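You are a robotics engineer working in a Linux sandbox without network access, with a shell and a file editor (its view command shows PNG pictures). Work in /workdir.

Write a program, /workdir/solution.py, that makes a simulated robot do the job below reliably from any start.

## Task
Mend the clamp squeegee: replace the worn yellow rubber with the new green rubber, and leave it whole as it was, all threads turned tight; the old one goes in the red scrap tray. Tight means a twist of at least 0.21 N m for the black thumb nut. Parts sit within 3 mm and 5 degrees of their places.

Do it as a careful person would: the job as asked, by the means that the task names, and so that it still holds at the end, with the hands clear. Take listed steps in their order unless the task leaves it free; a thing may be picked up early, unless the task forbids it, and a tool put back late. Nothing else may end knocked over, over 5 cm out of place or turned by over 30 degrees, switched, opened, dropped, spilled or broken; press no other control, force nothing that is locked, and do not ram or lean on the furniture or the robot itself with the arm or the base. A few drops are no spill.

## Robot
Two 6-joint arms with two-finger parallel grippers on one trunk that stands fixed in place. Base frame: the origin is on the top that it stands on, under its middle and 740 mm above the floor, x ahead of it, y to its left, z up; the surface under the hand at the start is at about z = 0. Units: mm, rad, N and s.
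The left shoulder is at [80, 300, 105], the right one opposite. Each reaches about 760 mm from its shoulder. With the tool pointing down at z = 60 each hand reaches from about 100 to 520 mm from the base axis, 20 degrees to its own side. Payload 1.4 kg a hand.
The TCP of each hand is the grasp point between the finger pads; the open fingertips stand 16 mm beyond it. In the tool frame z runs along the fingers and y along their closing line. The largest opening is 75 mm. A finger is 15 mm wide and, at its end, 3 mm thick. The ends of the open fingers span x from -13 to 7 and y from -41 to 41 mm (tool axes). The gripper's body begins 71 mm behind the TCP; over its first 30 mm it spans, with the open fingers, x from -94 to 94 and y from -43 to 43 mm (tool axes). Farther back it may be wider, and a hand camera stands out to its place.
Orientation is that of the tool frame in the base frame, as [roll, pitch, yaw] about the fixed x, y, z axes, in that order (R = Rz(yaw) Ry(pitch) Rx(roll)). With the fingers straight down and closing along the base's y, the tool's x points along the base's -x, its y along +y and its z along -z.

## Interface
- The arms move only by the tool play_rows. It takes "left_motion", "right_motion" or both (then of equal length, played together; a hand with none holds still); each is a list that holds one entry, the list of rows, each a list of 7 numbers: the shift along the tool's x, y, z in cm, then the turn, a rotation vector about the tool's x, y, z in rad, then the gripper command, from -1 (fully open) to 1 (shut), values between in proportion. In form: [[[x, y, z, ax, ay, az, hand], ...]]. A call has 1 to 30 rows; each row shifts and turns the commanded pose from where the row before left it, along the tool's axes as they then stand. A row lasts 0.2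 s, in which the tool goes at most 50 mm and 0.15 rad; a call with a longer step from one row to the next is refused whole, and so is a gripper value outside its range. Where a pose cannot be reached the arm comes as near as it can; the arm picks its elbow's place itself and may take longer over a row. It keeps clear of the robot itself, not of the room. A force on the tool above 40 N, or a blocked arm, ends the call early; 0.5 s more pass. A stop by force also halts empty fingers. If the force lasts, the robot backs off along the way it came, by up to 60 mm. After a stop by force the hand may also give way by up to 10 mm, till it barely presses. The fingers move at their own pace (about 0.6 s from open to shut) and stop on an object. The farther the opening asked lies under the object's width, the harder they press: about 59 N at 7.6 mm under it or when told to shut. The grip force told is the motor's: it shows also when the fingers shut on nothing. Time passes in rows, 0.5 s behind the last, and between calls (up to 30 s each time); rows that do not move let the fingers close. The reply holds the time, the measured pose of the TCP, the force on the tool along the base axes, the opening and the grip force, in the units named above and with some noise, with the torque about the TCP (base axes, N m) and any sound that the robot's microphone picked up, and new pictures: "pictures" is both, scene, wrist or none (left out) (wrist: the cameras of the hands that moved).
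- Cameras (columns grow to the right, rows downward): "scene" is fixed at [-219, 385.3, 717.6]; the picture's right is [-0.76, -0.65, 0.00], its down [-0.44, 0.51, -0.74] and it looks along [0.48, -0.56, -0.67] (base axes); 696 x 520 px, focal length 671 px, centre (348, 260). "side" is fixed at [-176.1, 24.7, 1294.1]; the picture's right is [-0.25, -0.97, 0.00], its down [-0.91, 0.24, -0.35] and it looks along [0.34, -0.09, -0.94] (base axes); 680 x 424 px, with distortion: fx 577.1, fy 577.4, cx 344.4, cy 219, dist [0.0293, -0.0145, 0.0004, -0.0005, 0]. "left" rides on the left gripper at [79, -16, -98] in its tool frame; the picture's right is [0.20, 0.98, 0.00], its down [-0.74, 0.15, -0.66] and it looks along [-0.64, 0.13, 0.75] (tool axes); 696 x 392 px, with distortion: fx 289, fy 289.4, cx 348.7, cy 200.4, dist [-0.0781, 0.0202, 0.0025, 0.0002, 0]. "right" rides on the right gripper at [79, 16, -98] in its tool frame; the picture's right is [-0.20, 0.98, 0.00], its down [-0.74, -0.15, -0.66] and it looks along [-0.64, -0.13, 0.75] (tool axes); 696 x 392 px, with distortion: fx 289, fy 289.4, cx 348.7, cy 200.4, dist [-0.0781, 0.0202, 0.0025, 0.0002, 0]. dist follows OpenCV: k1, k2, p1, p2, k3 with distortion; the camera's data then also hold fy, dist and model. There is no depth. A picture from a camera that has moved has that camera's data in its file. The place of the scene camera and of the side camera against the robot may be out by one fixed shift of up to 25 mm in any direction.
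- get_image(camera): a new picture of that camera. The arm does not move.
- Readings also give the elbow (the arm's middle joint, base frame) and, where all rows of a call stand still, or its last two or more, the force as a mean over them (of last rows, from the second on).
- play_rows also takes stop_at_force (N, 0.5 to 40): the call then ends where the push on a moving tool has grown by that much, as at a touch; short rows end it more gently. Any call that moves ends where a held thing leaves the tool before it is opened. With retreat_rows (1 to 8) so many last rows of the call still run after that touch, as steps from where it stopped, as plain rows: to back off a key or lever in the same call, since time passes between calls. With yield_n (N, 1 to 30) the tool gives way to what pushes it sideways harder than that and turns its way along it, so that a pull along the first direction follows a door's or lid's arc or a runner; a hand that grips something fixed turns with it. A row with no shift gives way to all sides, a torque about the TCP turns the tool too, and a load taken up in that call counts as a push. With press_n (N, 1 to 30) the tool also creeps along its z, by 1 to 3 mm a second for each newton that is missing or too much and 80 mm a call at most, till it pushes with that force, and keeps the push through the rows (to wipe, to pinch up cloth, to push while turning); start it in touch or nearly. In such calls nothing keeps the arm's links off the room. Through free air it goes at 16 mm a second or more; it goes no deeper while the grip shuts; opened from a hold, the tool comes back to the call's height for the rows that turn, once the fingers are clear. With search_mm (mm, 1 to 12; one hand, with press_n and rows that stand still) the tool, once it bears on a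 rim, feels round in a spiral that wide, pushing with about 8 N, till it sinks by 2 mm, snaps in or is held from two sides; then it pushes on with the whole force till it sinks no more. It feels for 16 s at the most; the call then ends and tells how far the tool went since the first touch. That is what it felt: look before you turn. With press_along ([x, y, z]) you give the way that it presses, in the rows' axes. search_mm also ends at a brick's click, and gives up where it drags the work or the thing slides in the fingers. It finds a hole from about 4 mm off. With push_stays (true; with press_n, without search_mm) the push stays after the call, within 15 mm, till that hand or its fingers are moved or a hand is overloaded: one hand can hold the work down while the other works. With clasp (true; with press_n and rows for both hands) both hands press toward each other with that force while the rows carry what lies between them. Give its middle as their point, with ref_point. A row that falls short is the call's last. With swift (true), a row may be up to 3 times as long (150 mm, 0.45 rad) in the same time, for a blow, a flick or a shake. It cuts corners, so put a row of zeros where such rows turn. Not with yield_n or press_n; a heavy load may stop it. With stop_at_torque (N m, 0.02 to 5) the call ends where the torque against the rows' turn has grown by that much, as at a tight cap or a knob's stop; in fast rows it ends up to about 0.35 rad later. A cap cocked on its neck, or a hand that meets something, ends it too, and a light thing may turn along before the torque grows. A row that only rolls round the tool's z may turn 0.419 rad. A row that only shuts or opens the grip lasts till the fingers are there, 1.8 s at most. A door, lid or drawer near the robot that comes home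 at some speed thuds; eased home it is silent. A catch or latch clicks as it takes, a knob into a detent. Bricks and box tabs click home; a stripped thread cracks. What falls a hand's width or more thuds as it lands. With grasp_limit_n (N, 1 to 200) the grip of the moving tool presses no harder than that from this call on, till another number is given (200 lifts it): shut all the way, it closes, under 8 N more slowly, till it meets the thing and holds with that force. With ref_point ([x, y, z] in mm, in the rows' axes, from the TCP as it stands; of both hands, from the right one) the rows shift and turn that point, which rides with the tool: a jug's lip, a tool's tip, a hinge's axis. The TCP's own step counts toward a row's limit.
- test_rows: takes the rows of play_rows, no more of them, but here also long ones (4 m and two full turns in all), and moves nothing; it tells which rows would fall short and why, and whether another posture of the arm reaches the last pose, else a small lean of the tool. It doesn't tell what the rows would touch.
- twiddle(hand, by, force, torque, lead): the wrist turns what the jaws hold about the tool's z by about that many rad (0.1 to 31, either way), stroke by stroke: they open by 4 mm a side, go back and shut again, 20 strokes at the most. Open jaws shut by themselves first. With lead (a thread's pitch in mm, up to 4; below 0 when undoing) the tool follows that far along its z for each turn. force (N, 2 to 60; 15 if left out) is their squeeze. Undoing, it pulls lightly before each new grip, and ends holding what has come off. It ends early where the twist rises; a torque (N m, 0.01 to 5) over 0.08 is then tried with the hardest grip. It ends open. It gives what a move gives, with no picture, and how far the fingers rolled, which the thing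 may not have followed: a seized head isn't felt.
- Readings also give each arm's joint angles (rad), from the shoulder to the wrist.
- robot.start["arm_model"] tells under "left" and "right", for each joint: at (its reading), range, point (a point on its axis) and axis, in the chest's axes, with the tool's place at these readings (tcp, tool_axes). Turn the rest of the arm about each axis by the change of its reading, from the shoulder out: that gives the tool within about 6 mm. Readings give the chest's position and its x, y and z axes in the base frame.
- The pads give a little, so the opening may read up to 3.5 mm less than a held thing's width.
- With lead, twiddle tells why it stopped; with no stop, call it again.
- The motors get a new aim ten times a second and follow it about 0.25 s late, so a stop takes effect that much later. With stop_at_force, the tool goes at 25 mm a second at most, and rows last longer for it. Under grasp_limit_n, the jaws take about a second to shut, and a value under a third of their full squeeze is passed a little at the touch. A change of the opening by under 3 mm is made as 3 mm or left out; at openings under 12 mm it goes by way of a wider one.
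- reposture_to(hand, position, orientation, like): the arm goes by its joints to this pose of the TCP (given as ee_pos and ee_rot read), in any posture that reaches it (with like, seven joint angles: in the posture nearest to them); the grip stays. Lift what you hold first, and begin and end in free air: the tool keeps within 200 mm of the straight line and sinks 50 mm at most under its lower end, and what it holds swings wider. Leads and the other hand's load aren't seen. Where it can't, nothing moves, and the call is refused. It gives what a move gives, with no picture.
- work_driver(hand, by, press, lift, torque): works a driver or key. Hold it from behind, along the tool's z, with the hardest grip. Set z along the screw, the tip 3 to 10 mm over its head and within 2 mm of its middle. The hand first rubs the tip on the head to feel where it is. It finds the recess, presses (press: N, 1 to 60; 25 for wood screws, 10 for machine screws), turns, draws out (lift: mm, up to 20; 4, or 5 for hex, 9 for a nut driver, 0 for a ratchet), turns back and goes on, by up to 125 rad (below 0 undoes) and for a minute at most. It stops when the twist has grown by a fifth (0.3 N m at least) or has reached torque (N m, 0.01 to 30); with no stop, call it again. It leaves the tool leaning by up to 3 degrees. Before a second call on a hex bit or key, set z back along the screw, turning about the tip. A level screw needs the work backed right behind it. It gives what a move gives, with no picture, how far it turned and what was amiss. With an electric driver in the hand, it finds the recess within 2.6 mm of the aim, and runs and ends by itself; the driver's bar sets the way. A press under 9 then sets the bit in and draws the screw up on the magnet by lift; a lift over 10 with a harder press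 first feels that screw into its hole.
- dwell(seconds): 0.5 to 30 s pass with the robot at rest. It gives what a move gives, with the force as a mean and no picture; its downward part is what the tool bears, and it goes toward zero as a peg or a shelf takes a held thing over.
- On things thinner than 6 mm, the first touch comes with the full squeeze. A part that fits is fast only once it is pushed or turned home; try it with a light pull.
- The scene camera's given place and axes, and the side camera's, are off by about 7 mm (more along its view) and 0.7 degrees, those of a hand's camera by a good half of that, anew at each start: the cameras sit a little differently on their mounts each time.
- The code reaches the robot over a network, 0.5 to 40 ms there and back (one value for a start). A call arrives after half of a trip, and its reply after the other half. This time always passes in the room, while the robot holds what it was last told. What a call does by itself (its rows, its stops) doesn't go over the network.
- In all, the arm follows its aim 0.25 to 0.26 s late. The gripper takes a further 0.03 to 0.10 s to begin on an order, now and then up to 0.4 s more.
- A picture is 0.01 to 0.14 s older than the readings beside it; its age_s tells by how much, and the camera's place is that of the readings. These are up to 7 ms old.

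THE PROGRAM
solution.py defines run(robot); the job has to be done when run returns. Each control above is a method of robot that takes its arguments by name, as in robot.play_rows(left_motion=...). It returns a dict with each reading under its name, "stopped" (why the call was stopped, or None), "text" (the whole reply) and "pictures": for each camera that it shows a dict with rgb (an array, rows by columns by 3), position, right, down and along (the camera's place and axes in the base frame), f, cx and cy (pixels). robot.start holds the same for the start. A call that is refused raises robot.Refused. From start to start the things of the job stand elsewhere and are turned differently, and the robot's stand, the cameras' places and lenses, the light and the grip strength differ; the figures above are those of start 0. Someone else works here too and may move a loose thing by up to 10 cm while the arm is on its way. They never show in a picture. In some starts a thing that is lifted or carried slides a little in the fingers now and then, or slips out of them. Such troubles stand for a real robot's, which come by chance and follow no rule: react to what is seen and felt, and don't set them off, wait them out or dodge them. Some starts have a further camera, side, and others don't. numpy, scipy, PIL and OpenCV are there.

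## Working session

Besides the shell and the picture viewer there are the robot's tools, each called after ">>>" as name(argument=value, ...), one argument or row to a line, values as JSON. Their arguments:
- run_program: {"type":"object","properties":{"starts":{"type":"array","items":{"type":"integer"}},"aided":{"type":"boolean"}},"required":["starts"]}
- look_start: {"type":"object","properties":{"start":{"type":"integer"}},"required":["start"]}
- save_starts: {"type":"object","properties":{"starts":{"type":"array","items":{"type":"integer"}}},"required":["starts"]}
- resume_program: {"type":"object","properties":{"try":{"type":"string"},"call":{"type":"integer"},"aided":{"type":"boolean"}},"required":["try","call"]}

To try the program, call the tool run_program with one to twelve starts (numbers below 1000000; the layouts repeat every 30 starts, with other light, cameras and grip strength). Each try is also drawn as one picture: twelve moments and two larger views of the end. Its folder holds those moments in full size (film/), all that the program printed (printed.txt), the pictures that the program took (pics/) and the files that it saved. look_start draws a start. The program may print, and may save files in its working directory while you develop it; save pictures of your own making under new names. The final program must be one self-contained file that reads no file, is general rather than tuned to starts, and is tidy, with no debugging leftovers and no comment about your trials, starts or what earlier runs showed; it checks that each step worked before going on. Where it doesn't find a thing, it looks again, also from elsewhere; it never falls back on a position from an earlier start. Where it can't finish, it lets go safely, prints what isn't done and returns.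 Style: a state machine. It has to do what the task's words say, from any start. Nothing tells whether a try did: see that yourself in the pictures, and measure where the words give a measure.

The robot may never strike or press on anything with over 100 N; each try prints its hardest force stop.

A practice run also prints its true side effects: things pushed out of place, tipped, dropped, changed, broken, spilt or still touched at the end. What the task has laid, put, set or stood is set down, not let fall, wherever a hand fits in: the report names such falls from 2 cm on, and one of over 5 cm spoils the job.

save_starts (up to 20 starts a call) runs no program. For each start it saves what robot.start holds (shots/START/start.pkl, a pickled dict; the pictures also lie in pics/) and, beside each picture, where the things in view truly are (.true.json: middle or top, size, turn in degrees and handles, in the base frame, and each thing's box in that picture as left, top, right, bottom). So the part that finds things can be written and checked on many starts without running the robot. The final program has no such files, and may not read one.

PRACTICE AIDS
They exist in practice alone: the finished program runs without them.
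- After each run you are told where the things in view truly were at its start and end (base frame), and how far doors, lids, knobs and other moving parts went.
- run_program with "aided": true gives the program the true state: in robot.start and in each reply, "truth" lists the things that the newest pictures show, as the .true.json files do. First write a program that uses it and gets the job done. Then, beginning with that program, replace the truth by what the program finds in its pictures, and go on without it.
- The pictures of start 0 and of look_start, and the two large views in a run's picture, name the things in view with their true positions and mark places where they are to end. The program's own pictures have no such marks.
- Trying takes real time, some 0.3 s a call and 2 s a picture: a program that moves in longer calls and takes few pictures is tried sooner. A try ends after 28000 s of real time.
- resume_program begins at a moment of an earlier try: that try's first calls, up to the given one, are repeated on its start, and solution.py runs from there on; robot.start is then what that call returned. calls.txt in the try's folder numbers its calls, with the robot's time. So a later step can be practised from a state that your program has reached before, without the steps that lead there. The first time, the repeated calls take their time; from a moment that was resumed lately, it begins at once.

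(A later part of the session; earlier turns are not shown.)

```bash
cd /workdir/dev && ls && cat build.sh && cat x3.py | head -120 && wc -l src/*
```

```text
an1.py
an2.py
an3.py
an4.py
an5.py
an6.py
base0.py
brief.sh
build.sh
conv.py
core.py
dbg.py
dimfit.py
e1.py
ed.py
exp1.py
exp2.py
exp3.py
exp4.py
exp5.py
exp6.py
expbase.py
flip.pkl
hooks.py
kin.py
mk_ep.py
mont.py
moved.py
off.py
seg.sh
src
src_v1
src_v2a
src_v2b
src_v2c
stress.py
t1.py
t2.py
t3.py
t4.py
t_col.py
t_col2.py
t_ep.py
t_l.py
t_merit.py
t_nut.py
t_plan.py
t_reg.py
t_s.py
t_search.py
t_true.py
t_u.py
vis0.py
vis1.py
x1.py
x2.py
x3.py
#!/bin/bash
# usage: build.sh [RESUME_PKL] [UNTIL] [extra.py]
cd /workdir/dev
cat src/[a-z]_*.py dbg.py > core.py
( cat src/[a-z]_*.py dbg.py hooks.py $3; echo "RESUME='$1'; UNTIL='$2'; QUIET=${QUIET:-0}" ) > ../solution.py
python3 -m pyflakes ../solution.py 2>/dev/null | head; python3 -c "import ast;ast.parse(open('/workdir/solution.py').read())"
# random deliberate drops
SEED, CHANCE = 2, {'bar': 0.9, 'new': 0.8, 'old': 0.5, 'n0': 0.4, 'n1': 0.4}
RNG, JOB, DONE = [None], [None], set()
_play2 = Arm.play
def play2(self, commands, *a, **k):
    stack = [f.name for f in traceback.extract_stack()]
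    if self.load and stack[-3] == 'carry':
        name = SHORT[self.load.name]; key = (JOB[0].interrupted, self.side, name)
        chance = CHANCE[name] * (0.55 if 'thread_strip' in stack else 1)
        if key not in DONE and RNG[0].random() < chance:
            DONE.add(key); m = int(RNG[0].integers(1, max(2, min(len(commands) - 1, 22))))
            _play2(self, commands[:m], rest=0); _play2(self, commands[m:m + 1], opening=self.width + 14, rest=2); _play2(self, [], opening=3, look=True)
            print('The DROP', name, m, len(commands), ps(self.tool(), 1), [x for x in true_places().replace(') ', ')|').split('|') if x[:3] == {'old': 'wor', 'new': 'new', 'bar': 'cla'}.get(name, 'bla')])
            return 'the held thing left the tool'
    return _play2(self, commands, *a, **k)
Arm.play = play2
def main(job):
    JOB[0] = job; RNG[0] = np.random.default_rng([SEED, int(job.robot.start['pictures']['left']['rgb'].sum())])
    while job.state not in (State.DONE, State.FAILED): job.step()
    print('END', job.state.name, {k.name: v for k, v in job.setbacks.items() if v})
  117 src/a_geom.py
  199 src/b_vision.py
  294 src/c_things.py
  273 src/d_arm.py
  306 src/e_scene.py
  305 src/f_handling.py
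  351 src/g_job.py
 1845 total
```

```bash
cd /workdir/dev && cat src/g_job.py
```

```text
# ---------------------------------------------------------------- the job

LEAD = 1 / (2 * np.pi)   # how far the studs' thread moves a nut per radian
HALF_STROKE = 1.65       # the wrist turns a nut from this far on one side of its middle to the other
NUT_OPENING = 40.0
TWIST_WANTED, TWIST_ENOUGH = 0.35, 0.27   # N m; both leave a margin over the 0.21 asked for
FEELERS = [(0, 0), (0, -2), (0, 2), (1.7, -1), (-1.7, 1), (1.7, 1), (-1.7, -1), (0, -4), (0, 4)]   # round a stud
MOST_SETBACKS = 8        # in any one state


class State(Enum):
    SURVEY = 'find the squeegee'
    UNDO_RIGHT_NUT = 'take off the right nut'
    UNDO_LEFT_NUT = 'take off the left nut'
    REMOVE_BAR = 'lift off the clamp bar'
    SCRAP_OLD = 'lay the worn rubber in the scrap tray'
    FIT_NEW = 'put the new rubber on the studs'
    FIT_BAR = 'put the clamp bar back'
    START_RIGHT_NUT = 'start the right nut'
    START_LEFT_NUT = 'start the left nut'
    TIGHTEN_LEFT_NUT = 'tighten the left nut'
    TIGHTEN_RIGHT_NUT = 'tighten the right nut'
    INSPECT = 'check the mended squeegee'
    DONE = 'done'
    RECOVER = 'empty the hands'
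    GIVE_UP = 'let go and report'
    FAILED = 'failed'


STEPS = list(State)[:list(State).index(State.DONE) + 1]


class Job(Bench):
    """The state machine. Each step starts from where the things are, so it can be tried again."""

    def __init__(self, robot):
        super().__init__(robot)
        self.state = self.interrupted = State.SURVEY
        self.setbacks = dict.fromkeys(State, 0)

    def step(self):
        right_nut, left_nut = self.nuts
        action, *arguments = {
            State.SURVEY: (self.survey,),
            State.UNDO_RIGHT_NUT: (self.remove_nut, right_nut),
            State.UNDO_LEFT_NUT: (self.remove_nut, left_nut),
            State.REMOVE_BAR: (self.clear_away, self.bar),
            State.SCRAP_OLD: (self.scrap_old,),
            State.FIT_NEW: (self.fit_strip, self.new, PLATE_TOP),
            State.FIT_BAR: (self.fit_strip, self.bar, RUBBER_TOP),
            State.START_RIGHT_NUT: (self.start_nut, right_nut),
            State.START_LEFT_NUT: (self.start_nut, left_nut),
            State.TIGHTEN_LEFT_NUT: (self.tighten_nut, left_nut),
            State.TIGHTEN_RIGHT_NUT: (self.tighten_nut, right_nut),
            State.INSPECT: (self.inspect,),
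            State.RECOVER: (self.recover,),
            State.GIVE_UP: (self.give_up,)}[self.state]
        try:
            if self.state in STEPS:
                self.interrupted = self.state
                self.find_lost_things()
            self.state = action(*arguments) or STEPS[STEPS.index(self.state) + 1]
        except (Setback, self.robot.Refused) as setback:
            print(f'Setback ({self.state.value}): {setback}')
            if getattr(setback, 'thing', None):
                setback.thing.lost = True
            self.setbacks[self.interrupted] += 1
            self.state = State.RECOVER if self.setbacks[self.interrupted] <= MOST_SETBACKS else State.GIVE_UP

    # ------------------------------------------------------------ setbacks

    def find_lost_things(self):
        for thing in self.things:
            if thing.lost and thing is not self.board and self.state is not State.SURVEY:
                self.find(thing)

    def open_and_rise(self, arm):
        """Let go where the hand is, after lowering its load onto whatever lies beneath."""
        part = arm.load
        if part:
            gap = part.bottom() - self.floor(part, apply(part.place(), part.corners), 1)
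            if arm.grips() and gap > 0:
                arm.move(at(z=-gap) @ arm.tool(), step=4, free=False)
            self.unload(arm)
        if arm.width < NUT_OPENING - 2 or arm.opening == 0:
            arm.grip(max(NUT_OPENING, arm.width + GAPE))
        self.jostle()
        for _ in range(3):
            arm.unsure += 100
            arm.move(raised(arm.tool(), CLEAR_HEIGHT), step=8, settle=True)
            if arm.tool()[2, 3] > CLEAR_HEIGHT - 6:
                return
        raise Setback(f'the {arm.side} hand does not come free')

    def empty_hand(self, arm):
        if arm.load and arm.grips() and not self.on_studs(arm.load):
            with suppress(Setback):
                return self.park(arm.load)
        if arm.is_out():
            self.open_and_rise(arm)

    def recover(self):
        for arm in self.arms:
            self.empty_hand(arm)
        return self.interrupted

    def give_up(self):
        for arm, action in product(self.arms, (self.empty_hand, self.open_and_rise, self.withdraw)):
            try:
                action(arm)
            except (Setback, self.robot.Refused) as setback:
                print(f'Setback ({self.state.value}): {setback}')
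        print('Not done: ' + '; '.join(state.value for state in STEPS[STEPS.index(self.interrupted):-1]))
        return State.FAILED

    # ------------------------------------------------------------ turning nuts

    def over_nut(self, nut, turn):
        return at(*nut.pose[:3, 3], self.right.bearing(nut.pose) + turn) @ nut.grasp

    def reach_nut(self, nut):
        """Bring the open fingers round a nut on its stud."""
        arm = self.right
        self.use(arm)
        self.travel(arm, self.over_nut(nut, 0), opening=NUT_OPENING + 4, look=True)
        nut.unsettle(0.3, 1, 0, 0)
        self.watch(arm, nut)
        self.align(arm, nut, lambda: self.over_nut(nut, 0), 1.1)

    def grip_nut(self, nut, turn, look):
        """Open, wind the wrist back to that turn and grip the nut anew."""
        arm = self.right
        arm.grip(NUT_OPENING)
        arm.move(*[self.over_nut(nut, share * turn) for share in (0, 0.5, 1)], turn=0.36, swift=True, free=False, look=look)
        if look:
            self.jostle()
            nut.unsettle(0, 0.5, 0, 0)
            self.watch(arm, nut)
        off = (arm.tool() - self.over_nut(nut, turn))[:3, 3]
        if (norm(off) if look else -off[2]) > 2.2:   # any lower, and the fingers might grip the bar
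            self.align(arm, nut, lambda: self.over_nut(nut, turn), 1.1)
        arm.grip(0, grasp_limit_n=nut.squeeze)
        if abs(arm.width - nut.span(nut.grasp)) > 3:
            raise Setback('is not in the fingers', nut)

    def turn_nut(self, nut, angle, rate, **options):
        """Turn the gripped nut about its axis, following the thread; tells why it stopped early, if so."""
        arm = self.right
        grasp = inv(nut.pose) if nut.holder else nut.grasp
        arc = [arm.aim() @ inv(grasp) @ at(z=LEAD * turn, yaw=turn) @ grasp
               for turn in np.linspace(0, angle, 2 + int(abs(angle) / rate))[1:]]
        return arm.move(*arc, turn=0.4, swift=True, free=False, rest=2, **options)

    def comes_off(self):
        """Pull at the gripped nut, too lightly to lift the squeegee; tells whether it followed alone."""
        arm = self.right
        height = arm.tool()[2, 3]
        start = at(z=height - arm.aim()[2, 3]) @ arm.aim()
        arm.move(at(z=8) @ start, free=False, rest=2)
        if arm.tool()[2, 3] > height + 4.2:
            arm.move(at(z=12) @ start, free=False, look=True)
            if not self.squeegee_rises(arm):
                return True
        arm.move(start, step=5, free=False)
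        return False

    def unscrew(self, nut):
        arm = self.right
        self.reach_nut(nut)
        for stroke in range(20):
            self.grip_nut(nut, -HALF_STROKE, look=stroke % 3 == 2)
            self.turn_nut(nut, 2 * HALF_STROKE, 0.3)
            nut.pose[2, 3] = min(nut.pose[2, 3] + LEAD * 2 * HALF_STROKE, STUD_TOP - 2)
            if nut.pose[2, 3] > BAR_TOP + 4:
                on_stud = nut.pose
                nut.pose = at(*(arm.tool() @ inv(nut.grasp))[:2, 3], on_stud[2, 3])
                self.take(arm, nut)
                if self.comes_off():
                    return
                self.unload(arm)
                nut.pose, nut.doubt = on_stud, nut.spread(0.3, 0.5, 0, 0)
        raise Setback('does not come off', nut)

    def wrench(self, nut, idle):
        """Tighten in small steps until the twist suffices or the fingers slip; returns the most felt."""
        arm, felt, most = self.right, [0.0, 0.0], 0.0
        self.grip_nut(nut, 0.7, look=False)
        for _ in range(24):
            self.turn_nut(nut, -0.06, 0.1)
            felt.append(arm.twist - idle)
            most = max(most, np.median(felt[-3:]))
            if most >= TWIST_WANTED or norm((arm.aim() - arm.tool())[:2, 3]) > 4:
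                break
        return most

    # ------------------------------------------------------------ taking apart

    def survey(self):
        for arm in (self.left, self.right):
            self.use(arm)
            self.find_board(arm)

    def clear_away(self, part):
        """Lay a part aside unless it is out of the way of the work on the handle already."""
        work = footprint(apply(self.handle.pose, rectangle(-45, 100, -110, 110, 0)), 1)
        if part.holder or cv2.intersectConvexConvex(work, footprint(apply(part.pose, part.corners), 1))[0] > 0:
            self.park(part)

    def remove_nut(self, nut):
        if self.on_studs(nut):
            self.unscrew(nut)
        if nut.holder or not nut.lost:   # one that has fallen out of sight may show once the bar is off
            self.clear_away(nut)

    def in_tray(self, part):
        corners = apply(inv(self.tray.pose) @ part.pose, part.corners)
        return not part.lost and bool((abs(corners) < [53, 123, 20]).all())

    def scrap_old(self):
        arm, old, tray = self.right, self.old, self.tray
        self.make_sure_of(tray)
        if self.in_tray(old):
            return
        places = [old.resting(tray.pose @ at(yaw=yaw), *apply(tray.pose, (0, 0, TRAY_FLOOR))) for yaw in (0, np.pi)]
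        self.pick_to_fit(old, places[0])
        goal = max((goal for place in places for goal in old.set_on(place)), key=arm.reaches_with_load)
        self.carry(arm, goal)
        if tray.lost or not arm.reaches_with_load(goal):
            raise Setback('is not under the hand', tray)
        self.set_down(arm, goal)
        if not self.in_tray(old):
            raise Setback('does not lie in the tray', old)

    # ------------------------------------------------------------ putting together

    def seated(self, part, height):
        return not part.lost and self.on_studs(part) and apply(part.place(), part.holes)[:, 2].max() < height + 2.5

    def pick_to_fit(self, part, goal):
        """Take a part in the right hand as its goal needs it, after laying it down anew as often as needed."""
        arm = self.right
        for _ in range(5):
            if part is self.bar and np.cos(yaw_of(part.pose @ part.grasp @ DOWN) - arm.bearing(part.pose)) < -0.3:
                part.pose = part.pose @ at(yaw=np.pi)   # its ends are alike
            grasp = self.grasp_for(arm, part, goal) if arm.is_handy(part.pose) else None
            if grasp is not None and (part is self.old or part.can_be_fitted_with(grasp)):
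                return self.pick(arm, part, grasp)
            self.park(part)
        raise Setback('cannot be gripped for fitting', part)

    def thread_strip(self, part):
        """Bring the held rubber or bar onto both studs, feeling round for them where it misses."""
        arm = self.right
        self.carry(arm, self.handle.pose @ at(-45, -35))   # from here the plate's corner shows
        self.watch(arm, self.handle)
        self.carry(arm, self.handle.pose)
        for x, y in FEELERS:
            self.align(arm, part, lambda: self.handle.pose @ at(x, y, STUD_TOP + 5) @ inv(part.pose), 0.7)
            arm.move(self.handle.pose @ at(x, y, STUD_TOP - 7) @ inv(part.pose), step=1.5, free=False, look=True)
            self.watch(arm, part)
            if self.seated(part, STUD_TOP - 5):
                return
            self.lift(arm, STUD_TOP + 1)
        raise Setback('does not go on the studs', part)

    def fit_strip(self, part, height):
        """Thread the rubber or the bar onto the studs and lower it to its seat."""
        arm = self.right
        if self.seated(part, height):
            return
        for other in (*self.nuts, self.bar):
            if other is not part:
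                self.clear_away(other)
        self.pick_to_fit(part, self.handle.pose @ at(z=height))
        if not self.on_studs(part):
            self.thread_strip(part)
        for shake in (False, True):
            arm.move(self.handle.pose @ at(z=height - 4) @ inv(part.pose), step=2, settle=shake, free=False, look=True)
            self.jostle()
            self.watch(arm, part)
            if self.seated(part, height + 2):
                self.release(arm, height)
                break
        else:
            self.lift(arm, STUD_TOP + 2)
        if part.holder or not self.seated(part, height):
            raise Setback('does not reach its seat', part)

    def start_nut(self, nut):
        """Set a nut on its stud and turn it until the thread holds it."""
        arm = self.right

        def over(x, y, z, turn=HALF_STROKE):
            place = self.handle.pose @ at(x, nut.stud + y, z)
            return at(*place[:3, 3], arm.bearing(place) + turn + yaw_of(DOWN @ nut.pose)) @ inv(nut.pose)

        if self.on_studs(nut):
            return
        self.pick_to_fit(nut, self.handle.pose)
        self.carry(arm, over(0, 0, STUD_TOP, 0) @ nut.pose)
        for x, y in FEELERS[:7]:
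            if tilt_of(DOWN @ nut.pose) > 12 * DEG:
                raise Setback('is askew in the fingers', nut)
            arm.move(over(x, y, STUD_TOP + 6))
            self.align(arm, nut, lambda: over(x, y, STUD_TOP + 4), 0.8)
            arm.move(over(x, y, STUD_TOP - 6), step=1.5, free=False)
            self.turn_nut(nut, -2 * HALF_STROKE, 0.2, look=True)
            self.jostle()
            self.watch(arm, nut)
            if not self.comes_off():
                return self.release(arm, min(nut.bottom(), STUD_TOP - 2))
        raise Setback('does not take the thread', nut)

    def tighten_nut(self, nut):
        """Run a nut down in long strokes until it bears, then turn it on slowly by the twist felt."""
        arm, idle = self.right, [0.0]
        self.start_nut(nut)
        self.reach_nut(nut)
        for stroke in range(22):
            self.grip_nut(nut, HALF_STROKE, look=stroke % 3 == 2)
            rate = 0.3 if nut.pose[2, 3] > BAR_TOP + 1.8 else 0.15
            stopped = self.turn_nut(nut, -2 * HALF_STROKE, rate, stop_at_torque=0.2)
            nut.pose = raised(at(z=-LEAD * 2 * HALF_STROKE) @ nut.pose, BAR_TOP)
            if not stopped:
                idle.append(arm.twist)
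                continue
            self.open_and_rise(arm)
            self.reach_nut(nut)
            twist = self.wrench(nut, np.median(idle)) if self.seated(nut, BAR_TOP) else 0
            if twist >= TWIST_ENOUGH:
                print(f'The {nut.name} is tight at {twist:.2f} N m.')
                return self.open_and_rise(arm)
        raise Setback('does not get tight', nut)

    def inspect(self):
        for part, height in ((self.new, PLATE_TOP), (self.bar, RUBBER_TOP), *[(nut, BAR_TOP) for nut in self.nuts]):
            self.make_sure_of(part)
            if not self.seated(part, height):
                raise Setback('is not in its place', part)
        self.make_sure_of(self.old)
        self.scrap_old()
        for arm in self.arms:
            self.withdraw(arm)
        print('The squeegee is mended.')


def run(robot):
    job = Job(robot)
    while job.state not in (State.DONE, State.FAILED):
        job.step()
```

```bash
cd /workdir/dev && cat src/f_handling.py && cat hooks.py
```

```text
# ---------------------------------------------------------------- looking, picking up, setting down

GAPE, _ = GAPES = (16.0, 7.0)   # how much wider than a part the fingers open: as a rule, and in a tight spot
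CLEAR_HEIGHT = 80.0   # at this height the fingertips pass over everything on the board
OUTLOOKS = {'right': [at(-45, 0, 125, 0.5), at(-70, -190, 130, 0.0), at(-110, 60, 135, 1.0), at(-120, -60, 140, 1.6)],
            'left': [at(-75, 210, 125, -1.1), at(-60, 240, 125, -0.2), at(-40, 310, 120, -1.2)]}


def above(arm, place, turns):
    """Outlooks over a place, with the wrist turned by so much."""
    x, y, _ = place[:3, 3]
    outlooks = [at(np.clip(x, -110, -20), y, 125, arm.bearing(place) + turn) for turn in turns]
    return [outlook for outlook in outlooks if arm.reaches(outlook @ DOWN, 8 * DEG)]


class Bench(Scene):
    """The two arms at the board, with the skills that all steps share."""

    def __init__(self, robot):
        super().__init__()
        self.robot = robot
        self.arms = self.right, self.left = Arm(robot, 'right'), Arm(robot, 'left')
        self.blocked = []    # places where a part would not come to rest
        self.misgrips = []   # tool poses at which a part could not be gripped

    # ------------------------------------------------------------ the empty hand

    def use(self, arm):
        """Have the other arm out of the way."""
        self.withdraw(self.left if arm is self.right else self.right)

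    def nearest_first(self, thing):
        return sorted(self.arms, key=lambda arm: norm(arm.way_to(thing.pose)))

    def withdraw(self, arm):
        if arm.is_out():
            self.travel(arm, arm.tool(joints=arm.rest))

    def travel(self, arm, goal, **options):
        """Bring the empty hand over a place, clear of everything on the way."""
        here = arm.aim()
        way_up = [raised(here, CLEAR_HEIGHT)] * 2 if here[2, 3] < CLEAR_HEIGHT - 4 else []
        arm.move(*way_up, raised(goal, CLEAR_HEIGHT), **options)

    # ------------------------------------------------------------ looking

    def look(self, arm):
        """Bring the arm's and the things' places up to date from the hand camera."""
        view = arm.view()
        for thing in self.things:
            if thing.holder:
                thing.unsettle(0.7, 0.7, 1, 0.5)
            elif thing.seen:
                thing.unsettle(0.15, 0, 0, 0.08)
        Update.best(self, arm, view).accept()
        return view

    def find_board(self, arm):
        """Tie an arm to the board: roughly by the colours, then closely by the outlines."""
        marks = [(material, apply(thing.pose, face)) for thing in (self.board, self.handle, self.tray, self.old, self.new)
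                 for material, face in thing.marks]
        for number, outlook in enumerate(OUTLOOKS[arm.side][:3] * 2):
            views = [View(picture) for camera, picture in self.robot.start['pictures'].items()
                     if number % 2 or camera in ('left', 'right')]
            rough = spot([(view, view.told_pose) for view in views], marks, (100, 550, -400, 400),
                         np.arange(-45, 46, 3) * DEG, 6.0)
            if not rough:
                continue
            arm.assume_board(rough[0])
            arm.move(outlook @ DOWN, opening=FULL_OPENING, look=True)
            if arm.calibrate_mount() < 0.55:
                continue
            view = arm.view()
            for shift in spot([(view, arm.camera())], marks, (-70, 70, -70, 70), np.arange(-10, 11) * DEG, 3.0):
                arm.assume_board(rough[0] @ shift)
            fit = Update(self, arm, view, WIDEST)
            if fit.matches[self.board] > 0.55 and min(fit.matches[self.handle], fit.matches[self.old]) > FAIR:
                return fit.accept()
        raise Setback(f'the {arm.side} hand does not see the squeegee on its board')

    def outlooks(self, search):
        """Arms and places to look from, the nearest first, with closer looks at whatever turns up."""
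        last = search.thing.pose
        for arm in self.nearest_first(search.thing):
            for outlook in sorted(above(arm, last, [0]) + OUTLOOKS[arm.side], key=lambda pose: norm((pose - last)[:3, 3])):
                yield arm, outlook
                if search.best.match > 0.55:
                    yield from product([arm], above(arm, search.best.place, (0.7, -0.7)))

    def find(self, thing):
        search = Search(self, thing)
        for arm, outlook in self.outlooks(search):
            self.use(arm)
            self.travel(arm, outlook @ DOWN, opening=FULL_OPENING, look=True)
            view = self.look(arm)
            if thing.match > GOOD:
                return
            search.add(view, arm.camera())
            if search.is_over():
                return search.best.accept()
        thing.lost = True

    def make_sure_of(self, thing):
        self.find(thing)
        if thing.lost:
            raise Setback('is nowhere to be seen', thing)

    def track(self, arm, thing):
        """Take a look with an eye on one thing; tells whether it shows about where it was."""
        if arm.load and not arm.grips():
            raise Setback('is not in the fingers', arm.load)
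        (self.handle if thing in self.riders() else thing).unsettle(0.8, 0, 0, 0.4)
        view = self.look(arm)
        if thing.match < GOOD:
            guesses = arm.tool() @ thing.slides() if thing.holder else [thing.pose]
            leeway = (3, 3, 5, 2) if thing.holder else (3, 0.3, 0.2, 3)
            best = best_first(Trial(self, [(view, arm.camera())], thing, guess, leeway) for guess in guesses)[0]
            if best.match > max(0.6, thing.match + 0.1):
                best.accept()
        return thing.seen

    def watch(self, arm, thing):
        """Insist on seeing a thing, but make do with a poor sight of it where that was a false alarm before."""
        if not self.track(arm, thing) and (thing.lost or not count_near(thing.pose, thing.alarms)):
            thing.alarms.append(thing.pose)
            raise Setback('is not where it was', thing)

    def align(self, arm, thing, goal, tolerance):
        """Move and look in turns until the tool stands at `goal()`, which follows the thing."""
        for _ in range(5):
            arm.move(goal(), step=8, settle=True, look=True)
            if (arm.tool() - goal())[2, 3] > 5 and arm.force[2] > 3:
                raise Setback('is hemmed in', thing)
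            self.watch(arm, thing)
            way = (arm.tool() - goal())[:3, 3]
            miss = max(norm(way[:2]), abs(way[2]) / 2, 60 * abs(yaw_of(arm.tool() @ inv(goal()))))
            if miss < tolerance:
                return
        if miss > tolerance + 2:
            raise Setback('cannot be lined up with', thing)

    def squeegee_rises(self, arm):
        """Whether the arm bears more than a part weighs, and its camera shows the handle off the board."""
        if arm.force[2] > -3:
            return False
        doubt = self.handle.doubt
        self.handle.unsettle(0, 3, 2.5, 0)
        fit = Update.best(self, arm, arm.view())
        self.handle.doubt = doubt
        return apply(fit.poses(fit.change)[self.handle], Strip.holes)[:, 2].max() > 3.5

    # ------------------------------------------------------------ picking up

    def clearance(self, part, grasps, gape):
        """How much room the open hand has with each of these grasps on the part as it lies."""
        points = np.array([apply(part.pose @ grasp, hand_points(part.span(grasp) + gape)) for grasp in grasps])
        return np.minimum(self.room(part, points), points[..., 2].min(1) - min(part.bottom(), BOARD_TOP))

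    def grasp_for(self, arm, part, goal):
        """The best way for the arm to hold the part where it lies, and if possible at its goal as well."""
        costs, grasps = map(np.array, zip(*part.grasps()))
        for gape in GAPES:
            costs += np.maximum(0, 1.5 - self.clearance(part, grasps, gape))
        for k, tool in enumerate(part.pose @ grasps):
            costs[k] += 0.1 * abs(arm.heading(tool) - arm.bearing(tool)) + 3 * count_near(tool, self.misgrips)
        within_reach = list(islice((grasp for grasp in grasps[np.argsort(costs)] if arm.reaches(part.pose @ grasp)), 4))
        return max(within_reach, key=lambda grasp: isinstance(part, Nut) or arm.reaches(goal @ grasp), default=None)

    def pick(self, arm, part, grasp):
        """Grip a part where it lies, with the fingers opened no wider than there is room for."""
        if part.lost:
            raise Setback('is nowhere to be seen', part)
        gape = max(GAPES, key=lambda gape: min(1, *self.clearance(part, [grasp], gape)) + gape / 9)
        self.misgrips.append(part.pose @ grasp)
        self.use(arm)
        self.travel(arm, part.pose @ grasp @ at(z=-22), opening=part.span(grasp) + gape, look=True)
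        self.watch(arm, part)
        self.align(arm, part, lambda: part.pose @ grasp @ at(z=-22), 2.5)
        self.align(arm, part, lambda: part.pose @ grasp, 1.3)
        arm.grip(0, look=True, grasp_limit_n=part.squeeze)
        self.take(arm, part)
        self.watch(arm, part)
        self.misgrips.pop()

    def fetch(self, part, goal):
        """Pick a part up with an arm that can bring it to the goal."""
        for arm in self.nearest_first(part):
            grasp = self.grasp_for(arm, part, goal)
            if grasp is not None:
                self.pick(arm, part, grasp)
                return arm
        raise Setback('is out of reach', part)

    def take(self, arm, part):
        part.pose, part.holder, arm.load = inv(arm.tool()) @ part.pose, arm, part
        part.unsettle(1, 0.5, 1, 1)
        part.conform(arm.width)
        arm.unsure += 10
        self.jostle()

    def lift(self, arm, height):
        """Draw the held part straight up until all of it is above that height."""
        part, start = arm.load, arm.aim()
        for _ in range(4):
            if part.bottom() >= height:
                return arm.resync()
            arm.move(at(z=height - part.bottom() + 5) @ raised(arm.aim(), arm.tool()[2, 3]), step=3, free=False, look=True)
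            self.track(arm, part)
            if height > STUD_TOP and self.squeegee_rises(arm):
                arm.move(start, step=3, free=False)
                raise Setback('takes the handle along', part)
        raise Setback('does not come up', part)

    # ------------------------------------------------------------ setting down

    def carry(self, arm, goal):
        """Carry the held part to above its goal, never higher than what lies beneath calls for."""
        part = arm.load
        self.lift(arm, self.floor(part, apply(part.place(), part.corners), 8) + 3)
        tools = [arm.aim(), *arm.between(arm.aim(), goal @ inv(part.pose), 10, 0.08)]
        bodies = [apply(tool @ part.pose, part.corners) for tool in tools]
        least = STUD_TOP if max(tilt_of(tool @ DOWN) for tool in tools) > 0.25 else RUBBER_TOP - 4
        floors = ndimage.maximum_filter1d([max(least, self.floor(part, body, 8)) for body in bodies], 3)
        heights = (floors - 10 * abs(np.subtract.outer(*[np.arange(len(floors))] * 2))).max(axis=1) + 9
        arm.move(*[at(z=height - body[:, 2].min()) @ tool for height, body, tool in zip(heights, bodies, tools)], look=True)
        self.track(arm, part)

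    def set_down(self, arm, goal):
        """Lower the held part until it rests at its goal, and let go."""
        part = arm.load
        overhang, body = arm.overhang(goal), apply(goal, part.corners)
        tool = at(z=overhang) @ goal @ inv(part.pose)
        arm.move(at(z=7) @ tool, step=6, free=False)
        for press in (3, 7):
            arm.move(at(z=-press) @ tool, step=2.5, free=False, look=True)
            self.track(arm, part)
            if (apply(part.place(), part.corners) - body)[:, 2].mean() < overhang + 2.5:
                return self.release(arm, body[:, 2].min())
        self.blocked.append(goal)
        raise Setback('does not come to rest', part)

    def unload(self, arm):
        part = arm.load
        part.pose, part.holder, arm.load = part.place(), None, None
        part.doubt, part.lost = part.spread(1.5, 0, 0, 1), True
        part.conform(np.inf)
        arm.unsure += 10
        self.jostle()
        return part

    def release(self, arm, height):
        """Open, rise, and see how the part has come to lie on a floor of that height."""
        part = self.unload(arm)
        part.pose = at(*part.pose[:2, 3], height, yaw_of(part.pose))
        part.doubt = part.spread(1.5, 0, 0, 1)
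        if self.on_studs(part):
            part.pose, part.doubt = self.handle.pose @ at(0, part.stud, height), part.spread(0.4, 0, 0, 0.3)
        arm.grip(arm.width + GAPE)
        if abs(arm.aim()[2, 1]) > 0.2:   # the part leans on the lower finger, which has to slide out
            arm.move(arm.aim() @ at(z=-35), step=3)
        self.travel(arm, at(*arm.aim()[:3, 3], arm.heading(arm.aim())) @ DOWN, step=10, look=True)
        self.look(arm)
        if part.match < GOOD:
            self.make_sure_of(part)

    def is_free(self, part, place, margin):
        """Whether the part has that much room on the board round a place where it has not failed to rest."""
        low, high = np.reshape(BOARD_SIZE, (2, 2)).T
        body = apply(place, part.corners)
        return (((body[:, :2] > low + 8) & (body[:, :2] < high - 8)).all()
                and all(norm((place - other)[:2, 3]) > 40 for other in self.blocked)
                and self.floor(part, body, margin) < BOARD_TOP + 1)

    def free_place(self, arm):
        """Where to lay the load aside: near its parking, and so that the right hand can take it again."""
        part, hand = arm.load, hand_points(arm.width + GAPE)
        is_nut = isinstance(part, Nut)
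        shifts = product(range(-120, 181, 15), range(-330, 331, 15), [0] if is_nut else range(-150, 181, 30))
        for (margin, ready), (x, y, turn) in product(((18, True), (8, True), (8, False)), sorted(shifts, key=norm)):
            place = at(x, y) @ part.parking @ at(yaw=turn * DEG)
            if not (self.right.is_handy(place) and self.is_free(part, place, margin)):
                continue
            if ready and part is self.new and not self.right.reaches(place @ part.grasp):
                continue
            for goal in part.set_on(place):
                if arm.reaches_with_load(goal) and self.room(part, apply(goal @ inv(part.pose), hand)) > 5:
                    return goal
        raise Setback(f'there is no room for the {part.name}')

    def park(self, part):
        """Lay a part on a free place of the board, minding what has been moved there meanwhile."""
        arm = part.holder or self.fetch(part, part.parking)
        for _ in range(3):
            goal = self.free_place(arm)
            self.carry(arm, goal)
            for thing in self.things:
                if thing.lost and isinstance(thing, Part) and not thing.holder:
                    trial = Search(self, thing).add(arm.view(), arm.camera())
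                    if trial.match > GOOD:
                        trial.accept()
            if self.is_free(part, goal, 4):
                break
        self.set_down(arm, goal)
        self.blocked.clear()
import sys, types, traceback, builtins
LOG = open('log.txt', 'w')
def print(*a):
    builtins.print(*a, file=LOG, flush=True)
    if str(a[0]).startswith(('Setback', 'The ', 'Not done', 'END')): builtins.print(f'c{NCALL[0]}', *a)
_accept, _play, _rises, _taccept, _add = Update.accept, Arm.play, Bench.squeegee_rises, Trial.accept, Search.add
LAST = [None]
def callers(skip=('fit', 'look', 'watch', 'move', 'play', 'play2', 'grip', 'step', 'run', 'main', '<lambda>', 'callers', 'work')):
    return '/'.join([f.name for f in traceback.extract_stack() if f.filename.endswith('solution.py') and f.name not in skip][-2:])
def accept(self):
    arm = LAST[0] = self.arm
    prior = dict(errors=arm.errors, doubt=arm.doubt, sighted_at=arm.sighted_at, things={t.name: (t.pose, t.doubt) for t in self.scene.things})
    image = overlay(self); _accept(self); n = snap(self, arm, prior, image)
    print(f'  #{n}', ps(arm.tool(), 1), ms(self), 's%.0f' % self.strain,
          ('load' + ps(arm.load.place()) + ' in' + ps(arm.load.grasp @ arm.load.pose) + ' H' + ps(self.scene.handle.pose)) if arm.load else '')
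    if ORIGIN: print('     T', true_places())
def taccept(self):
    _taccept(self); print(f'  #{snap(self, LAST[0], None, overlay(self))} try', ms(self), ps(self.place))
def add(self, view, camera):
    b = _add(self, view, camera); print('  try lead', ms(b), ps(b.place)); return b
def rises(self, arm):
    out = _rises(self, arm)
    if arm.force[2] <= -3: print('  RISES', [out])
    return out
Update.accept, Trial.accept, Search.add = accept, taccept, add
def play(self, commands, *a, **k):
    out = _play(self, commands, *a, **k); r = self.reply; s = self.side
    print(f"{r['time_s']:.0f} c{NCALL[0]} {s[0]} {callers()}", ps(self.tool(), 1), 'd', ps(inv(self.aim() @ DOWN) @ self.tool(), 1), 'F', np.round(r.get(s + '_mean force', self.force), 1), 'Mz', r[s + '_moment'][2], 'w', self.width, r[s + '_grasp_force'],
          'STOP ' + str(out) if out else '', ' '.join(f'{k}={v}' for k, v in r.items() if 'sound' in k or 'heard' in k))
    return out
Arm.play, Bench.squeegee_rises = play, rises
NCALL, TRUTH, ORIGIN = [0], [[]], []
def true_places():
    if not ORIGIN: return ''
    return ' '.join('%s(%.0f %.0f %.0f y%.0f t%.0f)' % (t['name'][:4], *apply(inv(ORIGIN[0]), t['centre']), t['yaw'] + 90 - yaw_of(ORIGIN[0]) / DEG, t['tilt']) for t in TRUTH[0] if 'centre' in t and 'board' not in t['name'] and 'leaf' not in t['name'])
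class Counting:
    def __init__(s, robot): s.r = robot; s.start = robot.start; s.Refused = robot.Refused
    def __getattr__(s, name):
        f = getattr(s.r, name)
        def g(**k):
            NCALL[0] += 1; r = f(**k)
            if r.get('truth'): TRUTH[0] = r['truth']
            odd = [l for l in r['text'].split('\n') if ('sound' in l or 'heard' in l or 'short' in l) and 'truth' not in l]
            if odd: print('   TEXT', odd)
            return r
        return g
def attach(job, robot): job.robot = job.left.robot = job.right.robot = robot
_step = Job.step
def step(self):
    robot = self.robot; attach(self, None); pickle.dump((self, NCALL[0], robot.start), open(f'cp_{NCALL[0]:03d}_{self.state.name}.pkl', 'wb')); attach(self, robot)
    print('=====', self.state.name, 'call', NCALL[0])
    if self.state.name == UNTIL: raise SystemExit
    return _step(self)
Job.step = step
def upgrade(job, robot):
    fresh = Job(robot)
    for a, b in [(job, fresh), *zip(job.arms, fresh.arms)]:
        for k, v in b.__dict__.items(): a.__dict__.setdefault(k, v)
    for a, b in zip(job.things, fresh.things):
        a.__dict__ = {**b.__dict__, **{k: a.__dict__[k] for k in ('pose', 'holder', 'match', 'lost', 'doubt')}}
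    job.setbacks = dict.fromkeys(State, 0)
def run(robot):
    m = types.ModuleType(__name__); m.__dict__.update(globals()); sys.modules[__name__] = m
    robot = Counting(robot)
    if RESUME:
        job, NCALL[0], robot.start = pickle.load(open(RESUME, 'rb')); attach(job, robot); upgrade(job, robot)
    else: job = Job(robot)
    ORIGIN.extend(at(*t['centre'][:2], 0, (t['yaw'] + 90) * DEG) for t in robot.start.get('truth', []) if t['name'] == 'clamp bar')
    try: main(job)
    except SystemExit: pass
    finally: LOG.flush()
def main(job):
    while job.state not in (State.DONE, State.FAILED): job.step()
    print('END', job.state.name, {k.name: v for k, v in job.setbacks.items() if v})
```

```bash
cd /workdir/dev && cp -r src src_v2d && ./build.sh && tail -5 ../solution.py && cat brief.sh && cat an5.py && cat moved.py
```

```text
    finally: LOG.flush()
def main(job):
    while job.state not in (State.DONE, State.FAILED): job.step()
    print('END', job.state.name, {k.name: v for k, v in job.setbacks.items() if v})
RESUME=''; UNTIL=''; QUIET=0
#!/bin/bash
# brief.sh RUN FROM TO THING : compact log
awk -v a=" c$2 " -v b=" c$3 " 'index($0,a){p=1} p{print} index($0,b){exit}' /workdir/runs/$1/log.txt | python3 -c "
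import sys,re
last=''; o=''
for l in sys.stdin:
    l=l.rstrip()
    if l.startswith('     T'):
        t=' '.join(re.findall(r'(?:$4)[^(]*(\([^)]*\))',l))
        if t!=last: o+=' T'+t
        last=t
    elif re.match(r'\d+ c',l):
        m=re.match(r'\d+ (c\d+ . \S+ \([^)]*\)) d \(([^|]*)\|.*F (\[.*\]) Mz \S+ w (\S+) \S+(.*)',l); o+='\n'+re.sub(r'\.\d','',m[1])+' w'+m[4]+m[5][:40]
    elif ' try ' in l: o+=' |'+l
    elif 'RISES' in l: o+=' R'+re.search(r'\[.*\]',l)[0]
    elif l.startswith('  #'): o+=' '+l.split()[0]+' '+' '.join(re.findall(r'(?:$5):\S+|\S+!',l))+''.join(re.sub(r'\.\d','',x) for x in re.findall(r' load\([^)]*\)',l))
    else: o+='\n'+l[:150]
print(o)"
import re,glob,numpy as np
np.set_printoptions(precision=2,suppress=True,linewidth=200)
pat=re.compile(r'\d+ c(\d+) (.) (\S+) \((\S+) (\S+) (\S+) \| (\S+) (\S+) (\S+)\) d \((\S+) (\S+) (\S+) \| (\S+) (\S+) (\S+)\) F \[(.*)\] Mz (\S+) w (\S+) (\S+)(.*)')
rows=[]
for f in sorted(glob.glob('/workdir/runs/02[04]_*/log.txt')):
    L=open(f).read().split('\n')
    for i,l in enumerate(L):
        if 'is tight at' in l:
            j=i
            while 'grip_nut' not in L[j]: j-=1
            m=pat.match(L[j]); e=pat.match(L[i-1]); b=pat.match(L[j-1])
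            mz=[float(pat.match(x)[17]) for x in L[j:i] if pat.match(x)]
            print(f.split('/')[3],'z %s->%s yaw %s w %s->%s'%(m[6],e[6],m[9],m[18],e[18]),l.split()[-3],np.array(mz))
import sys,re,numpy as np
for run in sys.argv[1:]:
    print('--',run); last={}; c=''; st=''
    for l in open(f'/workdir/runs/{run}/log.txt'):
        if l.startswith('====='): st=l.split()[1]
        m=re.match(r'\d+ (c\d+)',l)
        if m: c=m.group(1)
        if ' try ' in l or 'Setback' in l or 'TEXT' in l or ('!' in l): print(st,c,l.strip()[:170])
```

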